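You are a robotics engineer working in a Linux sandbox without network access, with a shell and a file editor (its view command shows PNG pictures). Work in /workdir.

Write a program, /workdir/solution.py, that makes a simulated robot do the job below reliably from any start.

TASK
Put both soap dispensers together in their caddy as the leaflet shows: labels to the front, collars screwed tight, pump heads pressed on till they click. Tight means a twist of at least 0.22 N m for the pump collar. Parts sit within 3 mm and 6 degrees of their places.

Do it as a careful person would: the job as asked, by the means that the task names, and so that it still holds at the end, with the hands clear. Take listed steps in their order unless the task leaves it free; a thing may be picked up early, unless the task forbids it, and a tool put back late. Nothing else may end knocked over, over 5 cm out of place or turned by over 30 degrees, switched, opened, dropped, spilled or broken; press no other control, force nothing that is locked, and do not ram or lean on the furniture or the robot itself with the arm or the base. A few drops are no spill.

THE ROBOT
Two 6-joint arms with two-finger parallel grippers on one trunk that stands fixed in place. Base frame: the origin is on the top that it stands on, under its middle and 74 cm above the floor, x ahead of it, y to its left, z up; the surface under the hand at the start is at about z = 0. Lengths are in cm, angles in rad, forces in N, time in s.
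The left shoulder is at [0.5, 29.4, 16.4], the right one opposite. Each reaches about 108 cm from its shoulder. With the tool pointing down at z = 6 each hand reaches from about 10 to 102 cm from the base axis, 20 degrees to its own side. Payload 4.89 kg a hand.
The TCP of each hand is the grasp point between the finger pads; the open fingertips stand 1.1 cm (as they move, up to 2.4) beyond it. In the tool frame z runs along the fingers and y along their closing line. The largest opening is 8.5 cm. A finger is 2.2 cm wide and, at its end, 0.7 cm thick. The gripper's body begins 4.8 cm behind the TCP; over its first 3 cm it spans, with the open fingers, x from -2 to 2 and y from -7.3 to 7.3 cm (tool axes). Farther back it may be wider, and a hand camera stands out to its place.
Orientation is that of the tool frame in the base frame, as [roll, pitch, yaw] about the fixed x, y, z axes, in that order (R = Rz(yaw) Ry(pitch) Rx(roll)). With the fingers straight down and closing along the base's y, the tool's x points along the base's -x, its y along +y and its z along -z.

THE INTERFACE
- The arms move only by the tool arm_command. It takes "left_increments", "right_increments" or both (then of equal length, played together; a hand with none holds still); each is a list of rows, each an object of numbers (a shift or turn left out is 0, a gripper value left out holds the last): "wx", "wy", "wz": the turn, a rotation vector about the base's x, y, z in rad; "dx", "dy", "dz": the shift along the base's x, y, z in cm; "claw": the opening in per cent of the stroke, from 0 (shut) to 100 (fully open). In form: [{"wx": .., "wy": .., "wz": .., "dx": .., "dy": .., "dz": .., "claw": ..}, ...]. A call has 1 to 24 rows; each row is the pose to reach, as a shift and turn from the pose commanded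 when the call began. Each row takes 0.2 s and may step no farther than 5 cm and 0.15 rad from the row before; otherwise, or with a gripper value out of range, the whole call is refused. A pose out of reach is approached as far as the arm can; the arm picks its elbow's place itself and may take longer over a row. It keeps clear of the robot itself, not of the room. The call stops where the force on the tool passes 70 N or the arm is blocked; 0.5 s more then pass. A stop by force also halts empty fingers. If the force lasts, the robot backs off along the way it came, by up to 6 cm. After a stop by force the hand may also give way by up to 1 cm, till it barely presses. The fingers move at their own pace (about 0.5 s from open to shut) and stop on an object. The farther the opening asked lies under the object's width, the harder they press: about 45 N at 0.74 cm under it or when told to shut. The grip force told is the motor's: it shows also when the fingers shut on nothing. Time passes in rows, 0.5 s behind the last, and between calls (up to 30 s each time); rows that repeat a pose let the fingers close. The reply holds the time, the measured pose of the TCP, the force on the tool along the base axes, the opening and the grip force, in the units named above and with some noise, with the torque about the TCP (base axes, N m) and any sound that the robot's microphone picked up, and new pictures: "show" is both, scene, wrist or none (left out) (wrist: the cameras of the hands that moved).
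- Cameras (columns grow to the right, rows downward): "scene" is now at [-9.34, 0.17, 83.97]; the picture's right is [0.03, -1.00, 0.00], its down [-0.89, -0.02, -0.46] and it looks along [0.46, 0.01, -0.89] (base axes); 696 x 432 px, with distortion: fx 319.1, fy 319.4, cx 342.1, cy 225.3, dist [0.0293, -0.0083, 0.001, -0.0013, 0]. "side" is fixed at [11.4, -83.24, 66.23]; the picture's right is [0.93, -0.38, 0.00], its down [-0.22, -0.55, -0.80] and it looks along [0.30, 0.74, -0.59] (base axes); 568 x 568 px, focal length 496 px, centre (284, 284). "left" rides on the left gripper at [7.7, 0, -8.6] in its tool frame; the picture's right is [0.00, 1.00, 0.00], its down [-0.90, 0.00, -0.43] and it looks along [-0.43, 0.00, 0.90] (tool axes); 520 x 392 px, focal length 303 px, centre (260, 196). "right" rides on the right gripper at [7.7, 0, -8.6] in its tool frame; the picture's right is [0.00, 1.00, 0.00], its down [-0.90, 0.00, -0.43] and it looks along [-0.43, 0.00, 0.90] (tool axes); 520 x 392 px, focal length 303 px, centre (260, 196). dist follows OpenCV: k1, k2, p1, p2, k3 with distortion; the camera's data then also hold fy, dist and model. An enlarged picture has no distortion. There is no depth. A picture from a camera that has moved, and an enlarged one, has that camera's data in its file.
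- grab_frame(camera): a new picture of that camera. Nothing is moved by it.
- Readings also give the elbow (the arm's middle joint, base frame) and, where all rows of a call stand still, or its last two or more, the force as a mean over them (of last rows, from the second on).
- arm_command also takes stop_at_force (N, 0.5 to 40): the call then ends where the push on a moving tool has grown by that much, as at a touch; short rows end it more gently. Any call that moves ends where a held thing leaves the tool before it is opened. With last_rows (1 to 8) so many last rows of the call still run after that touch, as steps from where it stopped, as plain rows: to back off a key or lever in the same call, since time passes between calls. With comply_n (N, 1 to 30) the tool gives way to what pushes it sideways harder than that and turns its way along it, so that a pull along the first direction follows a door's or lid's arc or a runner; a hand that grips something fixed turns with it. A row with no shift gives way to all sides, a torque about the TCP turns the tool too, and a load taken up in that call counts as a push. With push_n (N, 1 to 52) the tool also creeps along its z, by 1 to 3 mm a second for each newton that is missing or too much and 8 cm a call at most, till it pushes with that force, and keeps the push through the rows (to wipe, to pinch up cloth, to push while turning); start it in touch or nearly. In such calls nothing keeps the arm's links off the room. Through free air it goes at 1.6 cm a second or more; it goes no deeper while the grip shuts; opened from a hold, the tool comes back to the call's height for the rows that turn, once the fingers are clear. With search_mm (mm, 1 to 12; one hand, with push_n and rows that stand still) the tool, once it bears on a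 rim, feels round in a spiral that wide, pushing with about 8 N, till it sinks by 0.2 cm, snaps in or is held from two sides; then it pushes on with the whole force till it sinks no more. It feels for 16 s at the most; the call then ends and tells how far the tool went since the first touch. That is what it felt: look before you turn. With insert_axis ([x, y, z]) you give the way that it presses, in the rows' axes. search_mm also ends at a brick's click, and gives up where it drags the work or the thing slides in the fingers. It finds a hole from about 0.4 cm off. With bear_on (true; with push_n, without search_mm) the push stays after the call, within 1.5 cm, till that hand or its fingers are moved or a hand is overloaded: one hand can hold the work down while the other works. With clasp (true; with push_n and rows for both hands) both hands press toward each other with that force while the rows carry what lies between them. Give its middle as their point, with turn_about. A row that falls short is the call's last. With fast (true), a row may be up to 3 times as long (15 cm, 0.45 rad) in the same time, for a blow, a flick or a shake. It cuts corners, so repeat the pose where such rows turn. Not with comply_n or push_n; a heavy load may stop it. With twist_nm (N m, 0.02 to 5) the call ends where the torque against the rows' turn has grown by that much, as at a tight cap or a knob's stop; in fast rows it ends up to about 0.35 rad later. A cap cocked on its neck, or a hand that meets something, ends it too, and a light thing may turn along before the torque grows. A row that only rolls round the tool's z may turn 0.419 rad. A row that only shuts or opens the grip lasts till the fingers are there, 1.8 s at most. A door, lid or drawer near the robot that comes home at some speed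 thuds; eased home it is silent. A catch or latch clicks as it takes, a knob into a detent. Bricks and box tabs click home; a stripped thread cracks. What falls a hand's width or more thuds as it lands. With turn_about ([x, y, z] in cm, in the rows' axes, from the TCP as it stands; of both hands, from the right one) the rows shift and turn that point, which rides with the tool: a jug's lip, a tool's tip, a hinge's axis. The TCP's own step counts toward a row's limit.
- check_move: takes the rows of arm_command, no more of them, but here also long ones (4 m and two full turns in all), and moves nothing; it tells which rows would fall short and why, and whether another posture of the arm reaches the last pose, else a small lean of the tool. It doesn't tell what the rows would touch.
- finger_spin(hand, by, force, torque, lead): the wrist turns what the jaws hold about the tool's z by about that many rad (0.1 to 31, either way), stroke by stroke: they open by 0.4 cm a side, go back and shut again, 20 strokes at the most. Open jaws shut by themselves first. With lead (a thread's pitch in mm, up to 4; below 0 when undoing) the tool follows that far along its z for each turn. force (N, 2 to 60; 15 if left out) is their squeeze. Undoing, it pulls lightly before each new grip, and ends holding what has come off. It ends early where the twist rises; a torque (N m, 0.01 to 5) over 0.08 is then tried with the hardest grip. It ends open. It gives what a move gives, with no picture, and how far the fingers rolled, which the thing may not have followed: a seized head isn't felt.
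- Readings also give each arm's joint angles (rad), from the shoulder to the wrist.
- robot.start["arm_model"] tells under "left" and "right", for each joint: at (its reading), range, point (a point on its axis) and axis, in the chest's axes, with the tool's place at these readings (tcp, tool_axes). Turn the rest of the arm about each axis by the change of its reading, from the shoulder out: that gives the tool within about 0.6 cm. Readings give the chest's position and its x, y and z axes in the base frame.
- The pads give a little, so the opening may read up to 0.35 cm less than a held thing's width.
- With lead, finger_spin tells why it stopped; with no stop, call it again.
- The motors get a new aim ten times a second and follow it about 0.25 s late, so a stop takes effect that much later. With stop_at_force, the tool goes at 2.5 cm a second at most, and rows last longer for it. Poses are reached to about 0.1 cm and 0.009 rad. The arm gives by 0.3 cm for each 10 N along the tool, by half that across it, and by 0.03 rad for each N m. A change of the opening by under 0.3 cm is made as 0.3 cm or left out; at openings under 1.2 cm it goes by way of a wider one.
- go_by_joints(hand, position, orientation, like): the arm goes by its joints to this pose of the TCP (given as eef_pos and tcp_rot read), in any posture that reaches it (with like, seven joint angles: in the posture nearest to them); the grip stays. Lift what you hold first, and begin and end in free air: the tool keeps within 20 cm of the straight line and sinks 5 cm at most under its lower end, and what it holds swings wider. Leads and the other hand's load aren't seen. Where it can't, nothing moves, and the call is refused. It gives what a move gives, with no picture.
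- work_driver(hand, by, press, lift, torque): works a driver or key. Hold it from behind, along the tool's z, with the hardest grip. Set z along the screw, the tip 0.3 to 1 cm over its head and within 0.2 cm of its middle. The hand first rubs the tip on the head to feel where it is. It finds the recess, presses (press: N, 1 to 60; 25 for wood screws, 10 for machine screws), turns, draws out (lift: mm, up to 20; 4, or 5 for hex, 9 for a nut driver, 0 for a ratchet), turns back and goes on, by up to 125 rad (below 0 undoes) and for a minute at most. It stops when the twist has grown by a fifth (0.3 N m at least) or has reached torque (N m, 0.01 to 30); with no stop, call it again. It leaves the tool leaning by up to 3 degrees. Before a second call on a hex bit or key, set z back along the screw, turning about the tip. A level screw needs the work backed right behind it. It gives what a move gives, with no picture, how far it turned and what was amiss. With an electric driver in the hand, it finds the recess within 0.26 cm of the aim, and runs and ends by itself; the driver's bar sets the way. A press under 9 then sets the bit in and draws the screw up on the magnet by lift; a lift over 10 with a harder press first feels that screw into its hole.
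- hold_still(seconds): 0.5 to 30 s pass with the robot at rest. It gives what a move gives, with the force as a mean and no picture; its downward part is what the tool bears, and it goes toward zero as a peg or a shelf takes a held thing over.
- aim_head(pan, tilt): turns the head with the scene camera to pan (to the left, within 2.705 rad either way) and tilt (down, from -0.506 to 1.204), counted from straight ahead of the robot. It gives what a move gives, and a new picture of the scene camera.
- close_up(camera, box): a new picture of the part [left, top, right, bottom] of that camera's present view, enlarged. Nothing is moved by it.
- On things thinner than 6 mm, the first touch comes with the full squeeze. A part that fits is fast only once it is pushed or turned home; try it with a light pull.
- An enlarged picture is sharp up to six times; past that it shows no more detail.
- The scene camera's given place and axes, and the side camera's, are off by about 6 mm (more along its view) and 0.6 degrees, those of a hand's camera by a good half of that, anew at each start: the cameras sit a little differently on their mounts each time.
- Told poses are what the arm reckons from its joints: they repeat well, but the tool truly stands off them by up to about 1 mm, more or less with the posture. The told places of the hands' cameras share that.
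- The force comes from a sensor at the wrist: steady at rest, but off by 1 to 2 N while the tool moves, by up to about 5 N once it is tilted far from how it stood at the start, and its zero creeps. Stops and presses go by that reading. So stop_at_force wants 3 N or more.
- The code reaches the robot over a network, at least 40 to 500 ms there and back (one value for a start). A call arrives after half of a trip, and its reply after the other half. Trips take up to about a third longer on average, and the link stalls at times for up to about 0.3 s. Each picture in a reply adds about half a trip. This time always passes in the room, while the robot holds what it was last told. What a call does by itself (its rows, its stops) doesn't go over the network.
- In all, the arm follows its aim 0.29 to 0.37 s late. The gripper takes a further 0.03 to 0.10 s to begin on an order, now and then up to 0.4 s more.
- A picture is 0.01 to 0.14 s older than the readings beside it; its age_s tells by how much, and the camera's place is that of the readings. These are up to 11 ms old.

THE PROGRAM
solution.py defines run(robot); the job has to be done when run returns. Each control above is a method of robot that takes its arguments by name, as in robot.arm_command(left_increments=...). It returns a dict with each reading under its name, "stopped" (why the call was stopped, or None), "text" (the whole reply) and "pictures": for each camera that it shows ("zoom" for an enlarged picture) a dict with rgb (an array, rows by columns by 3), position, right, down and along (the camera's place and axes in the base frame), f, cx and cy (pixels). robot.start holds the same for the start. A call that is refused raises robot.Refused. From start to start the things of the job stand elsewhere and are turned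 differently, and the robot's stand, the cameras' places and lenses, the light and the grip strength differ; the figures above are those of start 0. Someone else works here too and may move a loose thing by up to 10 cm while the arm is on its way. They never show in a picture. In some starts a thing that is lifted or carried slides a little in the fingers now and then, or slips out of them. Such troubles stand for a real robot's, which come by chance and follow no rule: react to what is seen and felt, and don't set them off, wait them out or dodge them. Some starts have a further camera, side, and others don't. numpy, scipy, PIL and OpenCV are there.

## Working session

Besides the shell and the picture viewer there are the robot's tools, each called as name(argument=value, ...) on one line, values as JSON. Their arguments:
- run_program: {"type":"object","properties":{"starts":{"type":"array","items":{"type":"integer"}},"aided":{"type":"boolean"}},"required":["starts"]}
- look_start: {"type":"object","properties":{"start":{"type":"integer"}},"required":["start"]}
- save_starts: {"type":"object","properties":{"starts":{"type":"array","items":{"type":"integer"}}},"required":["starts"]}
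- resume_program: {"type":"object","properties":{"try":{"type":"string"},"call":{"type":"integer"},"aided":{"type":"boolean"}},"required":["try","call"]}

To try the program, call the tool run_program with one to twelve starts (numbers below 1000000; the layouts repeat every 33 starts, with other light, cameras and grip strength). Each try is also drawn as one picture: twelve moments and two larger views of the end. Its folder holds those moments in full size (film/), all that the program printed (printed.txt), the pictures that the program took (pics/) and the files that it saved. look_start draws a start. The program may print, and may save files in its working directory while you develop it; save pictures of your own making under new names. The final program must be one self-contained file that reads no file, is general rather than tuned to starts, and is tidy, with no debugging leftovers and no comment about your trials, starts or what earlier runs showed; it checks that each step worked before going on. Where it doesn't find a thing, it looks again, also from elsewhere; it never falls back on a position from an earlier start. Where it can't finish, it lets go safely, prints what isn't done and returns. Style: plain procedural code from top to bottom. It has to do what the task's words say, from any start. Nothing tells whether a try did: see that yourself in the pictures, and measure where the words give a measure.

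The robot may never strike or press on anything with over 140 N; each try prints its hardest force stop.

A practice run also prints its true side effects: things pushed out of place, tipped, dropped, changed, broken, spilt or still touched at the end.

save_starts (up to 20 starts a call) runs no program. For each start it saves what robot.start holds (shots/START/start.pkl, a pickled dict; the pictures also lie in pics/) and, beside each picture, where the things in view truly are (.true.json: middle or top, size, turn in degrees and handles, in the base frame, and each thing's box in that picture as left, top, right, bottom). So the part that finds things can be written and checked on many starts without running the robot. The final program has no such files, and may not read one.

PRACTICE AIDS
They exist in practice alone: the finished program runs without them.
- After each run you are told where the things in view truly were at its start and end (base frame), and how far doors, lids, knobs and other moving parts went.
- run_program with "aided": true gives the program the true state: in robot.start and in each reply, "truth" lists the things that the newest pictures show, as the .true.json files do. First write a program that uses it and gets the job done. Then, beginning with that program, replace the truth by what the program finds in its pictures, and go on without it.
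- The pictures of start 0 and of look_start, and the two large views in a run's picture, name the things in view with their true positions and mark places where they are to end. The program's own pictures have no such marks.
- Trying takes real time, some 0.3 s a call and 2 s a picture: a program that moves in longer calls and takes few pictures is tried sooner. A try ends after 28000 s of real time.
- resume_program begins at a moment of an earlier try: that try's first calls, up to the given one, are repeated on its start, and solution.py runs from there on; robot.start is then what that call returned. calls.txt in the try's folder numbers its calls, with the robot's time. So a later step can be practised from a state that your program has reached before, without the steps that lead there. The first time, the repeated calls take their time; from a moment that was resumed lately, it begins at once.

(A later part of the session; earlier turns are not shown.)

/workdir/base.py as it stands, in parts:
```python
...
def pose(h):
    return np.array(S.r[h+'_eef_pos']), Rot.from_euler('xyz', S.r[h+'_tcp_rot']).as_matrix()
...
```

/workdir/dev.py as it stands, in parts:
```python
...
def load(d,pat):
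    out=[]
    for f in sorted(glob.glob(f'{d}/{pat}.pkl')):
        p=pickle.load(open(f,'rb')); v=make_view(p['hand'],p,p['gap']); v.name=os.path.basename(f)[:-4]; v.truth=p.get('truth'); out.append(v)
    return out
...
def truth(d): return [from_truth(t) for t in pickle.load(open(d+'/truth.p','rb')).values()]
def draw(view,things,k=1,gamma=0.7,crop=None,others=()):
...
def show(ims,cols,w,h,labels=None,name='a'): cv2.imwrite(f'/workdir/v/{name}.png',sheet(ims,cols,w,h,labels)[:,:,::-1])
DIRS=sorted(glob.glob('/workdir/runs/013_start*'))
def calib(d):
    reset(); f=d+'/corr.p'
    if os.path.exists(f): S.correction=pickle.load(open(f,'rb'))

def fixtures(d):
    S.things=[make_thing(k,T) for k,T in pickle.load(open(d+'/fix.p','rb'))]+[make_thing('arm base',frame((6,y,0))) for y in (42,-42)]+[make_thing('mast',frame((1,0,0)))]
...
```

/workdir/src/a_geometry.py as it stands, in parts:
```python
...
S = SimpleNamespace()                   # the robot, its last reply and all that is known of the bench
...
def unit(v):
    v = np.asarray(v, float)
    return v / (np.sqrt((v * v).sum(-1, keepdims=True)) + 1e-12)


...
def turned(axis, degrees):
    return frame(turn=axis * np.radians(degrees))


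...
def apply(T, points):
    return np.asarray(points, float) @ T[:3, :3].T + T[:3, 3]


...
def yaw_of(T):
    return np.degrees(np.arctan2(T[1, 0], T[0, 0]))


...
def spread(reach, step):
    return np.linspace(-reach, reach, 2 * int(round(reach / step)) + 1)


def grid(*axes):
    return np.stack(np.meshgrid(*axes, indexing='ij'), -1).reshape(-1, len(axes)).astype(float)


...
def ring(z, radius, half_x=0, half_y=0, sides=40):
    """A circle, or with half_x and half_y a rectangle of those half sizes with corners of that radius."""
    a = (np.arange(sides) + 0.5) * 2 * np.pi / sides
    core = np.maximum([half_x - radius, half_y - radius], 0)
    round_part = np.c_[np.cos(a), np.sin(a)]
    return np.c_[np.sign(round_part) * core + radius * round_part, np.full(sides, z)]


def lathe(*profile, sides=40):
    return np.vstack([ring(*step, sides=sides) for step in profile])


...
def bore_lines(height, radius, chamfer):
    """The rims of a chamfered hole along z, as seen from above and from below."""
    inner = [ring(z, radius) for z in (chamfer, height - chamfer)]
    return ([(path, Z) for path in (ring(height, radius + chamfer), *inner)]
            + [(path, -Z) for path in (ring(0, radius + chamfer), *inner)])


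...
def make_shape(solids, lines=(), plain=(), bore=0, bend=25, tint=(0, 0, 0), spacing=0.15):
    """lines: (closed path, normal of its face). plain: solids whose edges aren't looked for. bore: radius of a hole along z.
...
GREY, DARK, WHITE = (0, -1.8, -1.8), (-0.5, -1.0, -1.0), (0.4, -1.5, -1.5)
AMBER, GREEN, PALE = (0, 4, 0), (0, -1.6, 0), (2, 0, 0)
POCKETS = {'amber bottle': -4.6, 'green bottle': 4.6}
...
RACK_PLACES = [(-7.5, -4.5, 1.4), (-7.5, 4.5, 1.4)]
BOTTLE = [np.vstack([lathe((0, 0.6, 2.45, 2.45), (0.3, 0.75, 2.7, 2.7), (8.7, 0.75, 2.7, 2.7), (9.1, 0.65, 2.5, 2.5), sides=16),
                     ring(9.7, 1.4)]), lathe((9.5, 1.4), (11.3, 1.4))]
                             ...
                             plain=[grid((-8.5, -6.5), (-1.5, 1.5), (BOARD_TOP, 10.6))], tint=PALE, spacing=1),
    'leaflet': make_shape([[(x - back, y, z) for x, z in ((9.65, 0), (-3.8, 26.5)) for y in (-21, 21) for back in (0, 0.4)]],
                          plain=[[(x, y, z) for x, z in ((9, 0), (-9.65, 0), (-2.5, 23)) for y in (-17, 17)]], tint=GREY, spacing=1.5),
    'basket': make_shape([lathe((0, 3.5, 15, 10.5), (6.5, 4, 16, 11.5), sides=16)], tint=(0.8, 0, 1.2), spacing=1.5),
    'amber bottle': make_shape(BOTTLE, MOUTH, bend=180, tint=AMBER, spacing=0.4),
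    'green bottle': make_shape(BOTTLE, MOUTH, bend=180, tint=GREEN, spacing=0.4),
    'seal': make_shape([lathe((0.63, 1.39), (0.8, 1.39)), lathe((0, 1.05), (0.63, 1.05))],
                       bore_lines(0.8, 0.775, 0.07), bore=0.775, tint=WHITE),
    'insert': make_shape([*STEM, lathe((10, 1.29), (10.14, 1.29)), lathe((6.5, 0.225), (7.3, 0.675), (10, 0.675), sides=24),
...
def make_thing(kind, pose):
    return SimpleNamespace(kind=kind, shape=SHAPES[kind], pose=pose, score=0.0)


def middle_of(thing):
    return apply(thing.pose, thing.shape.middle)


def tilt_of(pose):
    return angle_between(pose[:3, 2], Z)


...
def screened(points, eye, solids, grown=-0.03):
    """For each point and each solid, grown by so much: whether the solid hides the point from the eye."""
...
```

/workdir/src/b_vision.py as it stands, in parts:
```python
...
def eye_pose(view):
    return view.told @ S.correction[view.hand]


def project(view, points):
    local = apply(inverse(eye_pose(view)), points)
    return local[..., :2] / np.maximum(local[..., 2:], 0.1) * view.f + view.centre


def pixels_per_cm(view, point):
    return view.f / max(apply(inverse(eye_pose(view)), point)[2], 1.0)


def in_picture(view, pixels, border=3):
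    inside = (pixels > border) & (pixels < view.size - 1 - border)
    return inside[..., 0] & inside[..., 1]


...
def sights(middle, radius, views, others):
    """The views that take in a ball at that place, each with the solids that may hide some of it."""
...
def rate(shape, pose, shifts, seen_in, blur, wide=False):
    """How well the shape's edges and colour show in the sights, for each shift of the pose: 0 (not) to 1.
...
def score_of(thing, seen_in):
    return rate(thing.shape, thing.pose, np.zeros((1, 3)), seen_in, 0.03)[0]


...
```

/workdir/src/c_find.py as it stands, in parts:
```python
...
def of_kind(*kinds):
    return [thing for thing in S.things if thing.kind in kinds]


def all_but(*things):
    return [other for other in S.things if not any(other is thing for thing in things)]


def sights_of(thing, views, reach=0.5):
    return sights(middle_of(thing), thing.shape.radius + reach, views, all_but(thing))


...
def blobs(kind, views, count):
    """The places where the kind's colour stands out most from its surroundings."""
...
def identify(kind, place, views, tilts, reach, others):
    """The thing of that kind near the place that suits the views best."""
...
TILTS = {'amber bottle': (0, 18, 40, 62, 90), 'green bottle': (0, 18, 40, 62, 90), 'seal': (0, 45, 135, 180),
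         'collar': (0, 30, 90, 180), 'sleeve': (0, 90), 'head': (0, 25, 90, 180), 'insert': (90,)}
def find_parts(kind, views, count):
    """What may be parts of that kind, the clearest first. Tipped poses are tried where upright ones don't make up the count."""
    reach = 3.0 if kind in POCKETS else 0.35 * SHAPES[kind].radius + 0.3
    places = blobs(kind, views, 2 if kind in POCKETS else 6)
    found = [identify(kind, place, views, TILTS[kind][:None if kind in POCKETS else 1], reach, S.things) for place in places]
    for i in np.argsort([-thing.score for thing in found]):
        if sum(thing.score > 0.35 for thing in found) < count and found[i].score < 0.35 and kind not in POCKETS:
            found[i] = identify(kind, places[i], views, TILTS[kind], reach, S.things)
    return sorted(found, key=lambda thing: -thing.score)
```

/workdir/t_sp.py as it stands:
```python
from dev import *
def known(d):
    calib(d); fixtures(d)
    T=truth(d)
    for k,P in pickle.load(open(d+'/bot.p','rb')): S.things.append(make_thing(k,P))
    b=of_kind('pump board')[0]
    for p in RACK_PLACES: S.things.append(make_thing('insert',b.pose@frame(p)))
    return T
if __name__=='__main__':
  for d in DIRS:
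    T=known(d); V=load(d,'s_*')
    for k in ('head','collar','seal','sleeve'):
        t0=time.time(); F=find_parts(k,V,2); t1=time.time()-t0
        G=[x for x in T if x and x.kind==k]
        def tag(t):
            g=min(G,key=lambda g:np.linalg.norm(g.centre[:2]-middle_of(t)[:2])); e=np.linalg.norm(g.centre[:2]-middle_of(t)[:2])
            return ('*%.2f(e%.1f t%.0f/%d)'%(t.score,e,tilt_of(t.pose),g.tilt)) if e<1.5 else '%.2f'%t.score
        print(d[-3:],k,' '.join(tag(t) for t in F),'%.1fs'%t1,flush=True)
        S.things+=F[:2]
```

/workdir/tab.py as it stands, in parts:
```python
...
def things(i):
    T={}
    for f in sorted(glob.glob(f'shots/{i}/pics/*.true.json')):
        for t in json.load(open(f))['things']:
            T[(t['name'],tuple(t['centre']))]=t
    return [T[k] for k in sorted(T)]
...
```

```bash
cd /workdir && python - <<'E'
import re
s=open('src/a_geometry.py').read()
s=re.sub(r"LABEL = .*\n","",s)
i=s.index('BOTTLE = ['); j=s.index('STEM = ')
s=s[:i]+'''BOTTLE = [np.vstack([lathe((0, 0.8, 2.68, 2.68), (9.18, 0.8, 2.68, 2.68), (9.39, 0.7, 2.51, 2.51), sides=16), ring(9.6, 1.4, sides=16)]),
          lathe((9.4, 1.4), (11.3, 1.4))]
'''+s[j:]
s=s.replace("""    'seal': make_shape(""","""    'label': make_shape([grid((2.69, 2.7), (-1.75, 1.75), (4.25, 7.75))], tint=PALE),
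    'seal': make_shape(""")
open('src/a_geometry.py','w').write(s)
s=open('src/c_find.py').read()
s+='''

def label_signs(bottle, views):
    """For the bottle's front, left, back and right: above 0 where the label shows, below 0 where the side is seen bare, else 0."""
    signs = np.zeros(4)
    for side in range(4):
        label = make_thing('label', bottle.pose @ turned(Z, 90 * side))
        points = apply(label.pose, grid([2.7], spread(1.75, 0.9), 6 + spread(1.75, 0.9)))
        shifts = grid([0], spread(0.2, 0.1), spread(0.2, 0.1)) @ label.pose[:3, :3].T
        for view, screens in sights(middle_of(label), label.shape.radius, views, all_but(bottle)):
            eye = eye_pose(view)[:3, 3]
            slant = unit(eye - middle_of(label)) @ label.pose[:3, 0]
            shown = np.mean(in_picture(view, project(view, points)) & ~screened(points, eye, screens).any(1))
            if slant > 0.25 and shown > 0.6:
                score = rate(label.shape, label.pose, shifts, [(view, screens)], 0.05).max()
                DEBUG.append((side,round(slant,2),round(pixels_per_cm(view, middle_of(label))),round(score,2)))
                signs[side] += (score - 0.33) * slant * pixels_per_cm(view, middle_of(label))
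    return signs
DEBUG=[]
'''
open('src/c_find.py','w').write(s)
E
cat > t_bot.py <<'E'
from dev import *
ims=[]
for d in DIRS:
    calib(d); fixtures(d); T=truth(d); V=load(d,'s_*_[012]')
    for k in ('green bottle','amber bottle'):
        t0=time.time(); F=find_parts(k,V,1); t=F[0]; g=[x for x in T if x and x.kind==k][0]; t1=time.time()-t0
        i=[j for j,x in enumerate(T) if x is g][0]; W=load(d,f'c_bottle_{i}_*'); u=identify(k,middle_of(t),W,TILTS[k],3.5,S.things); S.things.append(t); t2=time.time()-t0-t1
        print(d[-3:],k[:5],['%.2f'%x.score for x in F],(middle_of(t)-g.centre).round(1),'tilt %.0f/%d'%(tilt_of(t.pose),g.tilt),'| close',len(W),'%.2f'%u.score,(middle_of(u)-g.centre).round(2),'%.1f'%tilt_of(u.pose),'%.0f'%((yaw_of(u.pose)-yaw_of(g.pose)+45)%90-45),'%.1fs %.1fs'%(t1,t2),flush=True)
        t.pose=u.pose; DEBUG.clear(); sg=label_signs(t,V+W); print('      ',sg.round(1),'true',round((yaw_of(g.pose)-yaw_of(u.pose))/90)%4,' '.join('%d:%.2f/%d=%.2f'%x for x in DEBUG))
    pickle.dump([(t.kind,t.pose) for t in S.things[-2:]],open(d+'/bot.p','wb'))
E
export OPENBLAS_NUM_THREADS=1; (timeout 500 python t_sp.py > o2.txt &) ; timeout 500 python t_bot.py; sleep 20; cat o2.txt
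```

```text
132 green ['0.47', '0.14'] [ 0.1 -0.1 -0.2] tilt 10/12 | close 1 0.39 [ 0.   -0.18  0.21] 11.6 -1 4.1s 0.9s
       [ 0.   0.  -3.2 -2.7] true 1 2:0.38/7=0.09 2:0.69/7=0.09 2:0.69/8=0.08 3:0.28/7=0.11 3:0.31/7=0.09 3:0.28/23=0.07
132 amber ['0.36', '0.18'] [-0.2 -0.1 -0. ] tilt 57/56 | close 2 0.39 [-0.14 -0.15 -0.16] 55.8 -0 4.5s 1.7s
       [  0.    2.7 -12.7   0. ] true 1 1:0.45/8=0.43 1:0.36/22=0.62 2:0.78/9=0.14 2:0.87/9=0.06 2:0.67/8=0.09 2:0.44/8=0.09 2:0.53/23=0.05 2:0.79/23=0.11
133 green ['0.38', '0.12'] [-0.1 -0.  -0. ] tilt 0/0 | close 2 0.44 [-0.05 -0.11 -0.05] 0.0 0 4.2s 1.6s
       [-2.   0.   0.   0.9] true 3 0:0.28/8=0.07 0:0.30/23=0.13 3:0.43/8=0.61
133 amber ['0.51', '0.16'] [ 0.  -0.1 -0. ] tilt 0/0 | close 2 0.55 [-0.03 -0.05 -0.05] 0.0 0 5.7s 2.0s
       [-5.3  0.   0.  -3.8] true 2 0:0.61/8=0.05 0:0.30/8=0.03 0:0.28/8=0.08 0:0.39/23=0.04 3:0.43/8=0.06 3:0.68/7=0.15 3:0.30/23=0.04
134 green ['0.43', '0.12'] [-0.1 -0.2 -0.1] tilt 0/0 | close 2 0.52 [-0.01 -0.1  -0.05] 0.0 -0 3.8s 1.5s
       [ 4.2  0.   0.  -4.4] true 0 0:0.46/7=0.54 0:0.38/23=0.72 3:0.44/8=0.05 3:0.58/8=0.02 3:0.30/23=0.03
134 amber ['0.42', '0.15'] [-0.1 -0.  -0.1] tilt 11/13 | close 2 0.23 [-0.74  0.12 -0.12] 15.4 10 3.4s 1.5s
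       [ 0.   0.  -2.8  0. ] true 3 2:0.63/7=0.05 2:0.32/23=0.10
135 green ['0.49', '0.15'] [-0.1  0.2 -0.1] tilt 0/0 | close 2 0.53 [-0.1   0.15 -0.05] 0.0 0 3.4s 1.6s
       [ 0.   0.  -1.6  1.4] true 3 2:0.36/7=0.05 2:0.51/8=0.11 3:0.34/7=0.51 3:0.26/23=0.50
135 amber ['0.47', '0.14'] [-0.2  0.2 -0. ] tilt 0/0 | close 2 0.52 [-0.15  0.16 -0.05] 0.0 -0 4.0s 1.5s
       [-2.8  0.   0.  -2.2] true 2 0:0.52/6=0.12 0:0.32/7=0.15 0:0.31/23=0.08 3:0.27/6=0.13 3:0.47/7=0.09 3:0.59/7=0.07
136 green ['0.37', '0.14'] [-0.1  0.2 -0.1] tilt 0/0 | close 2 0.47 [-0.07  0.22 -0.05] 0.0 0 3.8s 1.6s
       [-2.4  0.   1.4 -3.4] true 2 0:0.38/22=0.05 2:0.33/7=0.62 2:0.32/7=0.63 3:0.28/8=0.05 3:0.40/7=0.07 3:0.31/22=0.03
136 amber ['0.43', '0.10'] [ 0.   0.1 -0.1] tilt 0/0 | close 2 0.42 [ 0.04  0.14 -0.05] 0.0 0 4.0s 1.6s
       [-3.1  0.   0.  -0.7] true 1 0:0.51/7=0.05 0:0.30/7=0.16 0:0.32/22=0.08 3:0.43/7=0.10
137 green ['0.45', '0.10'] [-0.  -0.   0.1] tilt 11/11 | close 2 0.57 [-0.14 -0.06  0.04] 10.5 1 4.2s 1.9s
       [ 0.  -5.8  3.8  0. ] true 2 1:0.71/6=0.05 1:0.56/7=0.04 1:0.70/7=0.11 1:0.41/23=0.08 2:0.48/23=0.68
137 amber ['0.30', '0.16'] [ 0.2 -3.2  3.3] tilt 6/90 | close 2 0.38 [-0.2  -0.03 -0.04] 90.0 -32 4.1s 2.0s
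       [  0.    0.  -12.3  -2.2] true 2 2:0.68/5=0.04 2:0.68/6=0.05 2:0.92/23=0.05 2:0.88/23=0.13 3:0.38/5=0.06 3:0.32/22=0.10
138 green ['0.28', '0.12'] [-1.1  4.6 -4.4] tilt 95/0 | close 2 0.22 [-1.06  1.04 -0.48] 16.9 -3 4.0s 1.6s
       [-1.7  0.  -0.8 -0.3] true 3 0:0.27/22=0.05 2:0.46/6=0.06 3:0.39/6=0.20
138 amber ['0.34', '0.16'] [ 0.1 -0.  -0. ] tilt 0/0 | close 2 0.38 [ 0.04  0.09 -0.05] 0.0 0 4.7s 1.6s
       [-0.8  0.  -0.8  2.2] true 3 0:0.25/8=0.25 0:0.28/23=0.23 2:0.43/8=0.09 3:0.37/8=0.58 3:0.33/7=0.65 3:0.29/8=0.63
139 green ['0.47', '0.09'] [-0.1 -0.  -0.1] tilt 0/0 | close 2 0.51 [-0.14  0.02 -0.05] 0.0 -0 2.6s 1.6s
       [ 2.1  0.  -0.8 -2.6] true 0 0:0.37/23=0.58 2:0.55/7=0.10 3:0.39/7=0.05 3:0.30/22=0.05
139 amber ['0.38', '0.15'] [-0.1  0.  -0. ] tilt 0/0 | close 2 0.52 [-0.09  0.03 -0.05] 0.0 1 6.0s 1.9s
       [ 3.9  0.   0.  -4. ] true 0 0:0.46/8=0.53 0:0.39/23=0.69 3:0.37/7=0.02 3:0.53/8=0.05 3:0.31/23=0.03
140 green ['0.52', '0.10'] [-0.   0.  -0.1] tilt 0/0 | close 2 0.54 [-0.    0.01 -0.05] 0.0 -0 3.3s 1.5s
       [-3.   0.   0.  -3.2] true 2 0:0.33/6=0.03 0:0.37/23=0.05 3:0.49/6=0.14 3:0.56/7=0.04 3:0.28/23=0.08
140 amber ['0.54', '0.13'] [-0. -0. -0.] tilt 90/90 | close 2 0.54 [-0.03 -0.02 -0.04] 90.0 -28 5.0s 1.7s
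       [  0.   -0.6 -10.    0. ] true 1 1:0.39/7=0.12 2:0.77/6=0.07 2:0.89/7=0.15 2:0.78/7=0.04 2:0.92/24=0.17 2:0.88/23=0.20
141 green ['0.36', '0.19'] [ 0.   0.1 -0.1] tilt 0/0 | close 2 0.45 [ 0.07  0.15 -0.05] 0.0 0 4.0s 1.5s
       [-2.6  0.   0.   4. ] true 3 0:0.27/8=0.05 0:0.37/23=0.09 3:0.34/8=0.64 3:0.59/8=0.62 3:0.26/22=0.66
141 amber ['0.47', '0.13'] [ 0.2  0.2 -0. ] tilt 90/90 | close 2 0.54 [ 0.12  0.18 -0.04] 90.0 -38 4.0s 1.5s
       [ 0.   0.  17.1 -1.4] true 0 2:0.78/6=0.66 2:0.82/6=0.68 2:0.91/23=0.66 2:0.88/23=0.66 3:0.30/6=0.24 3:0.38/22=0.18
142 green ['0.44', '0.12'] [ 0.  -0.1 -0. ] tilt 0/0 | close 2 0.52 [-0.03 -0.08 -0.05] 0.0 -0 4.2s 1.6s
       [-2.9  0.  -0.9 -1.5] true 1 0:0.29/8=0.02 0:0.33/22=0.04 2:0.44/8=0.07 3:0.28/22=0.09
142 amber ['0.49', '0.13'] [ 0.1 -0.1 -0. ] tilt 0/0 | close 2 0.57 [-0.02 -0.07 -0.05] 0.0 -0 4.6s 1.6s
       [-3.3  0.   0.  -4.7] true 1 0:0.52/7=0.01 0:0.39/23=0.09 3:0.26/7=0.10 3:0.46/7=0.04 3:0.61/8=0.08 3:0.31/22=0.02
143 green ['0.54', '0.14'] [-0.1 -0.1 -0.1] tilt 0/0 | close 2 0.56 [-0.05 -0.02 -0.05] 0.0 -0 3.6s 1.4s
       [ 0.   0.   1.3 -2.2] true 2 2:0.26/6=0.55 2:0.48/6=0.63 3:0.55/6=0.12 3:0.28/6=0.21 3:0.27/22=0.12
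143 amber ['0.40', '0.17'] [-0.1 -0.  -0.2] tilt 19/18 | close 2 0.46 [-0.04 -0.05 -0.12] 17.7 3 3.1s 1.5s
       [ 0.  -2.8  0.   0. ] true 0 1:0.58/23=0.12
132 head *0.42(e0.1 t10/0) *0.37(e0.2 t0/0) 0.26 0.19 0.12 0.10 4.4s
132 collar *0.47(e0.3 t0/0) *0.44(e0.2 t0/0) 0.10 0.10 0.09 0.07 1.1s
132 seal *0.50(e0.2 t0/0) *0.47(e0.2 t0/0) 0.12 0.09 0.06 0.06 1.0s
132 sleeve 0.43 *0.28(e0.2 t12/0) *0.25(e0.2 t0/0) 0.16 0.14 0.13 3.0s
133 head *0.44(e0.1 t0/0) *0.44(e0.1 t0/0) 0.26 0.17 0.16 0.09 2.9s
133 collar *0.57(e0.0 t0/0) *0.53(e0.1 t0/0) 0.25 0.17 0.09 0.09 0.9s
133 seal *0.52(e0.1 t0/0) *0.40(e0.1 t44/44) 0.12 0.11 0.10 0.07 1.9s
133 sleeve 0.44 0.38 *0.29(e0.2 t0/0) *0.29(e0.1 t0/0) 0.27 0.07 2.5s
134 head *0.37(e0.0 t0/0) *0.36(e0.0 t0/0) 0.26 0.15 0.11 0.09 3.6s
134 collar *0.46(e0.1 t0/0) *0.45(e0.1 t0/0) 0.30 0.27 0.10 0.07 1.1s
134 seal *0.55(e0.3 t0/0) *0.51(e0.2 t0/0) 0.16 0.16 0.13 0.11 1.2s
134 sleeve 0.43 0.36 *0.34(e0.1 t0/0) *0.33(e0.2 t0/0) 0.16 0.10 3.4s
135 head *0.39(e0.1 t0/0) *0.34(e0.1 t175/0) 0.26 0.24 0.22 0.17 12.9s
135 collar *0.48(e0.1 t0/0) *0.47(e0.2 t0/0) 0.10 0.09 0.08 0.05 1.3s
135 seal *0.62(e0.2 t0/0) *0.59(e0.1 t0/0) 0.30 0.29 0.14 0.09 1.4s
135 sleeve *0.45(e0.2 t0/0) *0.39(e0.1 t0/0) 0.38 0.15 0.14 0.11 1.4s
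136 head *0.44(e0.1 t0/0) *0.41(e0.1 t0/0) 0.28 0.27 0.14 0.12 3.0s
136 collar *0.46(e0.1 t0/0) *0.43(e0.1 t0/0) 0.09 0.09 0.07 0.07 0.9s
136 seal *0.58(e0.2 t0/0) *0.49(e0.2 t42/42) 0.34 0.19 0.10 0.07 3.3s
136 sleeve *0.43(e0.1 t0/0) 0.41 *0.32(e0.2 t0/0) 0.27 0.21 0.12 2.1s
137 head *0.41(e0.1 t0/0) *0.40(e0.1 t0/0) 0.28 0.23 0.12 0.11 3.2s
137 collar *0.46(e0.1 t0/0) *0.45(e0.0 t0/0) 0.18 0.15 0.12 0.09 1.2s
137 seal *0.55(e0.1 t0/0) *0.54(e0.1 t0/0) 0.16 0.14 0.13 0.10 1.5s
137 sleeve 0.46 0.43 *0.33(e0.1 t0/0) *0.29(e0.4 t89/0) 0.23 0.08 3.1s
138 head *0.40(e0.1 t0/0) *0.40(e0.2 t0/0) 0.26 0.22 0.14 0.08 2.8s
138 collar *0.52(e0.1 t0/0) *0.46(e0.1 t0/0) 0.16 0.15 0.10 0.10 1.1s
138 seal *0.60(e0.0 t0/0) *0.60(e0.0 t0/0) *0.38(e0.3 t15/39) 0.14 0.13 0.09 1.2s
138 sleeve 0.31 *0.29(e0.1 t0/0) 0.28 *0.24(e0.1 t0/0) 0.19 0.18 3.5s
139 head *0.41(e0.0 t0/0) *0.38(e0.1 t0/0) 0.27 0.22 0.11 0.09 3.4s
139 collar *0.50(e0.1 t0/0) *0.38(e0.1 t0/0) 0.13 0.08 0.08 0.06 1.0s
139 seal *0.63(e0.2 t0/0) 0.30 0.25 0.25 0.12 0.12 4.2s
139 sleeve *0.42(e0.2 t0/0) 0.41 0.41 0.12 0.11 0.06 1.1s
140 head *0.46(e0.1 t0/0) *0.45(e0.1 t0/0) 0.25 0.17 0.15 0.10 2.6s
140 collar *0.51(e0.0 t0/0) *0.44(e0.1 t0/0) 0.08 0.08 0.06 0.06 0.9s
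140 seal *0.57(e0.1 t0/0) *0.55(e0.1 t0/0) 0.23 0.12 0.11 0.09 1.2s
140 sleeve 0.39 *0.35(e0.2 t0/0) 0.32 *0.22(e0.1 t0/0) 0.12 0.08 1.9s
141 head *0.40(e0.1 t0/0) *0.40(e0.1 t0/0) 0.26 0.12 0.12 0.09 2.9s
141 collar *0.52(e0.1 t0/0) *0.50(e0.1 t0/0) 0.09 0.08 0.07 0.06 1.2s
141 seal *0.61(e0.1 t0/0) *0.59(e0.1 t0/0) 0.25 0.17 0.11 0.10 1.2s
141 sleeve *0.40(e0.1 t0/0) *0.35(e0.1 t0/0) 0.15 0.14 0.13 0.12 1.1s
142 head *0.42(e0.1 t0/0) *0.40(e0.1 t0/0) 0.30 0.18 0.16 0.10 2.7s
142 collar *0.58(e0.1 t0/0) *0.45(e0.0 t0/0) 0.15 0.14 0.12 0.11 1.1s
142 seal *0.68(e0.1 t0/0) 0.23 0.17 0.15 0.14 0.12 3.6s
142 sleeve 0.37 0.37 *0.33(e0.1 t0/0) *0.27(e0.1 t0/0) 0.10 0.08 1.2s
143 head *0.44(e0.2 t0/0) *0.43(e0.1 t0/0) 0.29 0.16 0.16 0.12 3.0s
143 collar *0.52(e0.1 t0/0) *0.51(e0.1 t0/0) 0.18 0.12 0.11 0.11 1.1s
143 seal *0.63(e0.1 t0/0) *0.63(e0.2 t0/0) 0.15 0.14 0.09 0.08 1.0s
143 sleeve *0.36(e0.1 t0/0) *0.36(e0.2 t0/0) 0.16 0.11 0.09 0.00 1.2s
```

```bash
cd /workdir && cat > /tmp/q.py <<'E'
import sys; sys.path.insert(0,'/workdir')
from t_sp import *
ims=[];lab=[]
for n in (0,1,5,7,10):
    d=DIRS[n]; T=known(d); V=load(d,'s_*')
    for k in ('head','collar','seal','sleeve'):
        F=find_parts(k,V,2); G=[x for x in T if x and x.kind==k]
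        bad=[middle_of(t) for t in F if t.score>.3 and min(np.linalg.norm(g.centre[:2]-middle_of(t)[:2]) for g in G)>1.5]
        miss=[g.centre for g in G if min(np.linalg.norm(g.centre[:2]-middle_of(t)[:2]) for t in F)>1.5]
        for p in bad[:1]+miss:
            print(d[-3:],k,p.round(1),'miss' if any(p is m for m in miss) else 'false')
            for v in [v for v in V if in_picture(v,project(v,p))][:(4 if any(p is m for m in miss) else 1)]: ims.append(draw(v,[],3,crop=(p,14))); lab.append(d[-3:]+k+v.name)
        S.things+=F[:2]
show(ims,5,300,300,lab)
E
OPENBLAS_NUM_THREADS=1 python /tmp/q.py
```

```text
132 sleeve [ 55.1 -20.3   0.8] false
133 sleeve [54.9 28.9  0.9] false
137 sleeve [56.1 34.6  0.9] false
139 seal [39.9 36.3  1.4] miss
139 sleeve [39.8 36.2  1. ] false
139 sleeve [22.1 -7.1  0.6] miss
142 head [28.9 23.4  1.1] false
142 seal [29.1 22.4  1.4] miss
142 sleeve [29.1 22.3  1.4] false
```

View /workdir/v/a.png

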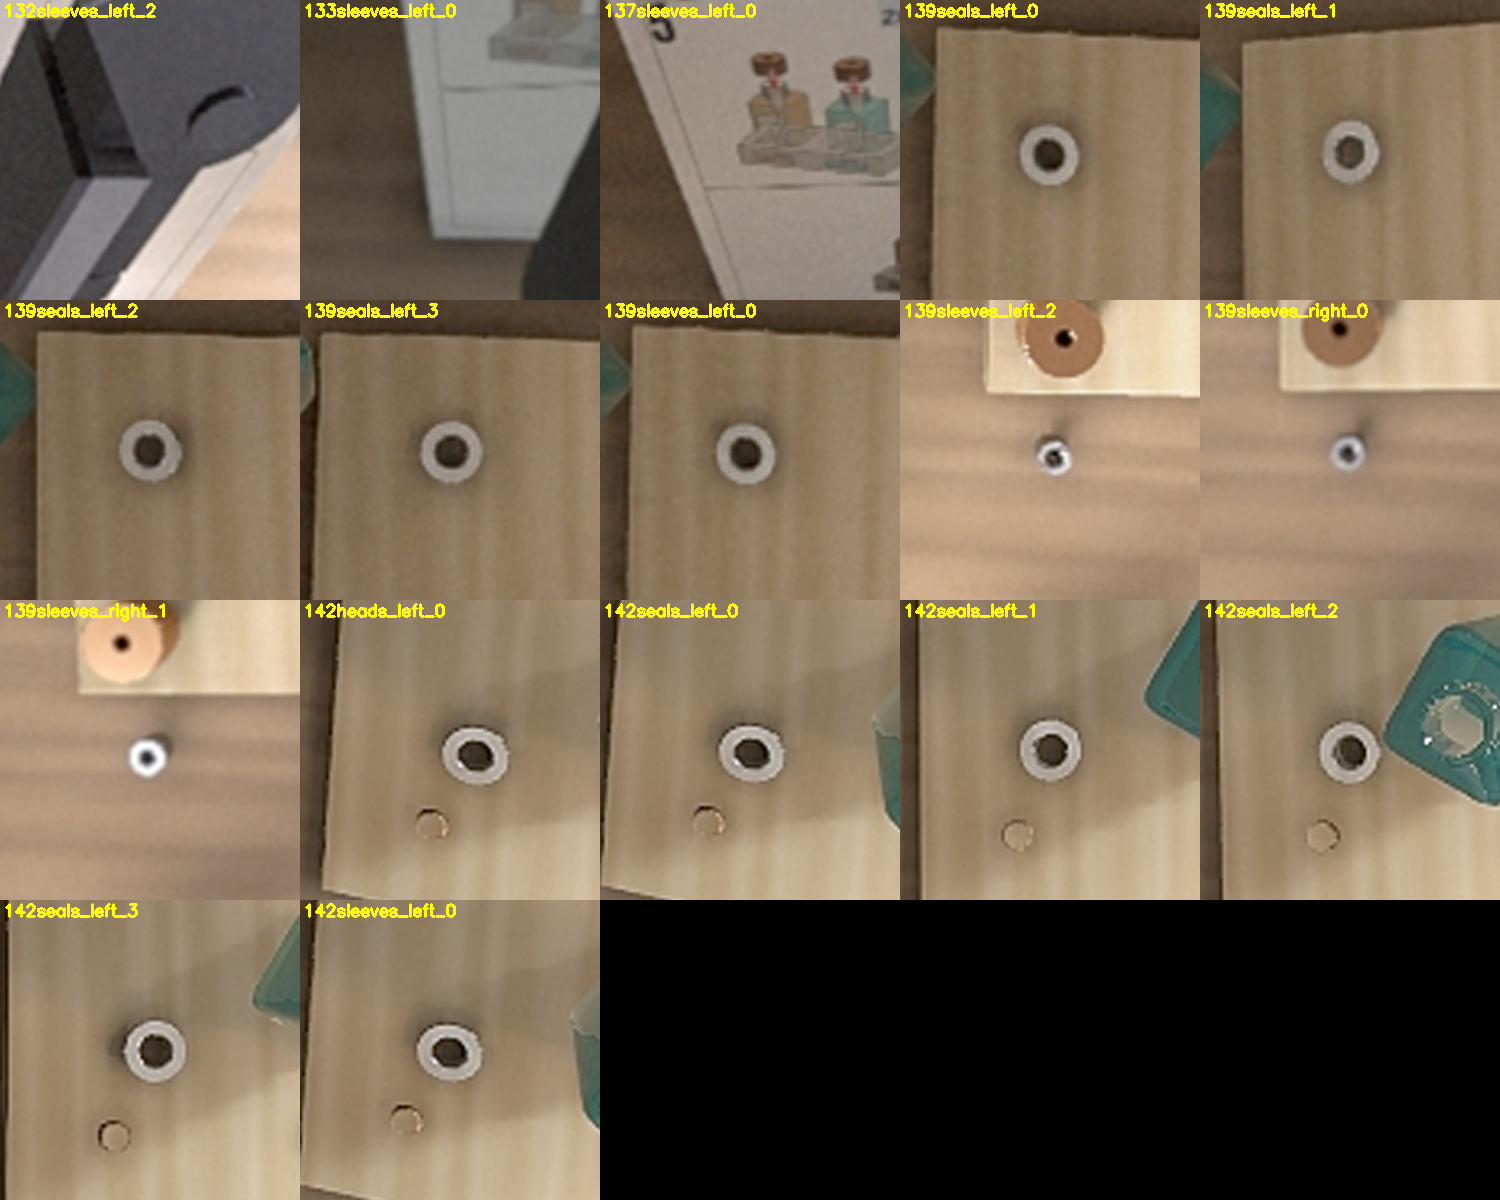

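```bash
cd /workdir && cat > /tmp/q.py <<'E'
import sys; sys.path.insert(0,'/workdir')
from t_sp import *
ims=[];lab=[]
for n in (0,1,5):
    d=DIRS[n]; T=known(d); V=load(d,'s_*')
    for k in ('head','collar','seal','sleeve'):
        F=find_parts(k,V,2); G=[x for x in T if x and x.kind==k]
        for t in [t for t in F if t.score>.3 and min(np.linalg.norm(g.centre[:2]-middle_of(t)[:2]) for g in G)>1.5]:
            for v,sc in sights_of(t,V):
                s=score_of(t,[(v,sc)])
                if s>0.1: ims.append(draw(v,[t]+of_kind('leaflet'),4,crop=(middle_of(t),14))); lab.append(d[-3:]+v.name+' %.2f'%s)
        S.things+=F[:2]
show(ims,4,300,300,lab)
E
OPENBLAS_NUM_THREADS=1 python /tmp/q.py
```

```text
(no output)
```

View /workdir/v/a.png

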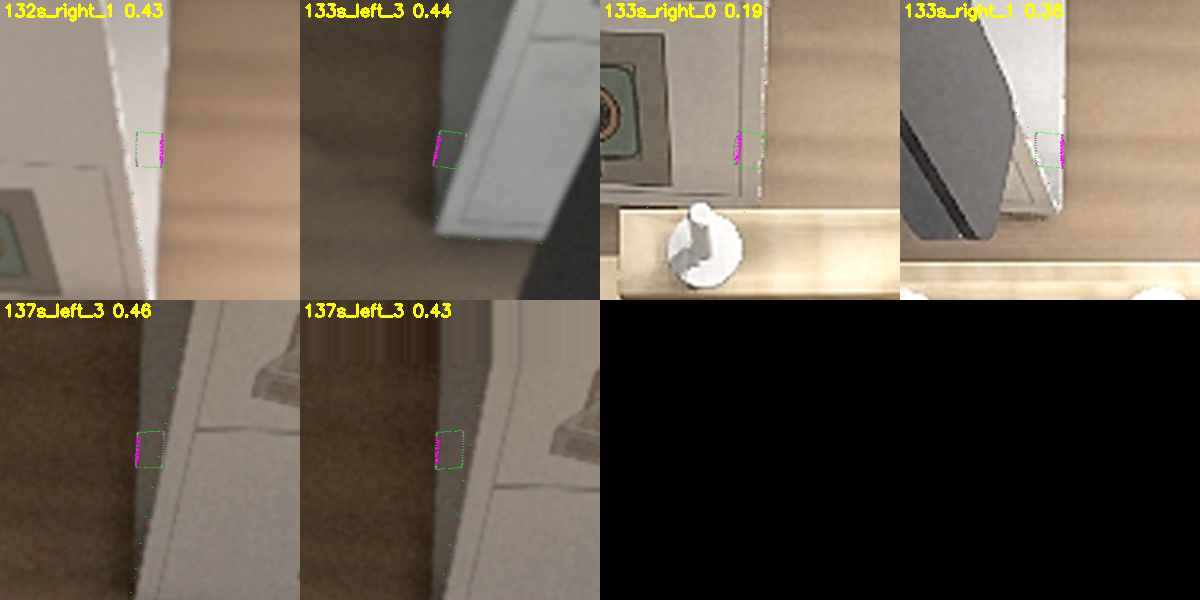

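```bash
cd /workdir && python - <<'E'
s=open('src/a_geometry.py').read()
i=s.index("    'leaflet': make_shape("); j=s.index("    'basket'")
s=s[:i]+'''    'leaflet': make_shape([[(x - back, y, z) for x, z in ((9.65, 0), (-3.8, 26.5)) for y in (-21, 21) for back in (0, 0.4)]],
                          plain=[[(x, y, z) for x, z in ((9.2, 0), (-9.65, 0), (-4.2, 26.2)) for y in (-21, 21)]], tint=GREY, spacing=1.5),
'''+s[j:]
s=s.replace("bore_lines(0.8, 0.775, 0.07), bore=0.775, tint=WHITE)","bore_lines(0.8, 0.775, 0.07), bore=0.775, tint=GREY)")
open('src/a_geometry.py','w').write(s)
s=open('src/c_find.py').read()
s=s.replace("places = blobs(kind, views, 2 if kind in POCKETS else 6)","places = blobs(kind, views, 2 if kind in POCKETS else 7)")
open('src/c_find.py','w').write(s)
E
sed -i "s/print(d\[-3:\],k,' '.join(tag(t) for t in F),'%.1fs'%t1,flush=True)/ok=all(tag(t)[0]=='*' for t in F[:2]); (k in('seal','sleeve') or not ok) and print(d[-3:],k,' '.join(tag(t) for t in F[:4]),'%.1fs'%t1,flush=True)/" t_sp.py; OPENBLAS_NUM_THREADS=1 python t_sp.py; cat t_fix.py
```

```text
132 seal *0.49(e0.2 t0/0) *0.46(e0.2 t0/0) 0.16 0.14 0.9s
132 sleeve *0.28(e0.2 t12/0) *0.25(e0.2 t0/0) 0.18 0.17 3.3s
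133 seal *0.48(e0.1 t0/0) *0.38(e0.1 t44/44) 0.17 0.16 1.8s
133 sleeve 0.31 *0.29(e0.2 t0/0) *0.29(e0.1 t0/0) 0.27 2.9s
134 seal *0.51(e0.3 t0/0) *0.48(e0.2 t0/0) 0.18 0.17 1.3s
134 sleeve 0.43 *0.34(e0.1 t0/0) *0.33(e0.2 t0/0) 0.26 2.9s
135 seal *0.58(e0.2 t0/0) *0.55(e0.1 t0/0) 0.31 0.30 1.4s
135 sleeve *0.45(e0.2 t0/0) *0.39(e0.1 t0/0) 0.38 0.22 1.3s
136 seal *0.56(e0.2 t0/0) 0.35 *0.32(e0.2 t0/42) 0.19 0.9s
136 sleeve 0.34 *0.32(e0.2 t0/0) 0.29 0.28 2.8s
137 seal *0.53(e0.1 t0/0) *0.52(e0.1 t0/0) 0.16 0.14 1.0s
137 sleeve *0.33(e0.1 t0/0) *0.29(e0.4 t89/0) 0.25 0.23 2.7s
138 seal *0.56(e0.0 t0/0) *0.37(e0.3 t15/39) 0.19 0.17 0.9s
138 sleeve 0.33 0.31 *0.29(e0.1 t0/0) 0.29 2.1s
139 seal *0.61(e0.2 t0/0) *0.59(e0.2 t0/0) 0.30 0.26 1.2s
139 sleeve *0.44(e0.2 t0/0) *0.42(e0.2 t0/0) 0.18 0.15 1.0s
140 seal *0.53(e0.1 t0/0) *0.51(e0.1 t0/0) 0.23 0.13 0.9s
140 sleeve *0.35(e0.2 t0/0) 0.32 0.23 0.23 2.0s
141 seal *0.58(e0.1 t0/0) *0.56(e0.1 t0/0) 0.26 0.19 0.8s
141 sleeve *0.40(e0.1 t0/0) *0.35(e0.1 t0/0) 0.14 0.13 0.8s
142 seal *0.63(e0.1 t0/0) *0.60(e0.1 t0/0) 0.23 0.23 0.9s
142 sleeve 0.37 *0.33(e0.1 t0/0) *0.27(e0.1 t0/0) 0.25 2.4s
143 seal *0.59(e0.1 t0/0) *0.59(e0.2 t0/0) 0.20 0.18 1.0s
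143 sleeve *0.36(e0.1 t0/0) *0.36(e0.2 t0/0) 0.18 0.16 0.9s
from dev import *
ims=[]
for d in DIRS:
    calib(d); T=[t for t in truth(d) if t]; V=load(d,'s_*_[012]'); line=d[-3:]
    for k in FIXTURES:
        t0=time.time(); t=find_fixture(k,V); S.things.append(t); g=[x for x in T if x.kind==k]
        line+=' | %s %.2f '%(k[:4],t.score)+('%.1f %.1f %.0f'%(*(t.pose[:2,3]-g[0].pose[:2,3]),(yaw_of(t.pose)-yaw_of(g[0].pose)+180)%360-180) if g else 'none')+' %.1fs'%(time.time()-t0)
    print(line,flush=True); pickle.dump([(t.kind,t.pose) for t in S.things],open(d+'/fix.p','wb'))
    if d[-3:] in('133','139'): ims+=[draw(V[2],S.things,2),draw(V[4],S.things,2)]
show(ims,2,960,724)
```

```bash
cd /workdir && cat > /tmp/q.py <<'E'
import sys; sys.path.insert(0,'/workdir')
from t_sp import *
ims=[];lab=[]
for n in (1,2,3,4,6,8,10):
    d=DIRS[n]; T=known(d); V=load(d,'s_*')
    for k in ('head','collar','seal','sleeve'):
        F=find_parts(k,V,2); G=[x for x in T if x and x.kind==k]
        if k in ('seal','sleeve'):
          for t in [t for t in F if t.score>.3 and min(np.linalg.norm(g.centre[:2]-middle_of(t)[:2]) for g in G)>1.5]:
            v,sc=max(sights_of(t,V),key=lambda s:score_of(t,[s]))
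            ims.append(draw(v,[t],4,crop=(middle_of(t),12))); lab.append(d[-3:]+k+' %.2f (%.0f,%.0f)'%(t.score,*middle_of(t)[:2]))
          for g in [g for g in G if min(np.linalg.norm(g.centre[:2]-middle_of(t)[:2]) for t in F)>1.5]:
            for v in [v for v in V if in_picture(v,project(v,g.centre))][:3]: ims.append(draw(v,[],4,crop=(g.centre,12))); lab.append(d[-3:]+k+' miss (%.0f,%.0f)'%tuple(g.centre[:2]))
        S.things+=F[:2]
show(ims,6,270,270,lab)
E
OPENBLAS_NUM_THREADS=1 python /tmp/q.py
```

```text
(no output)
```

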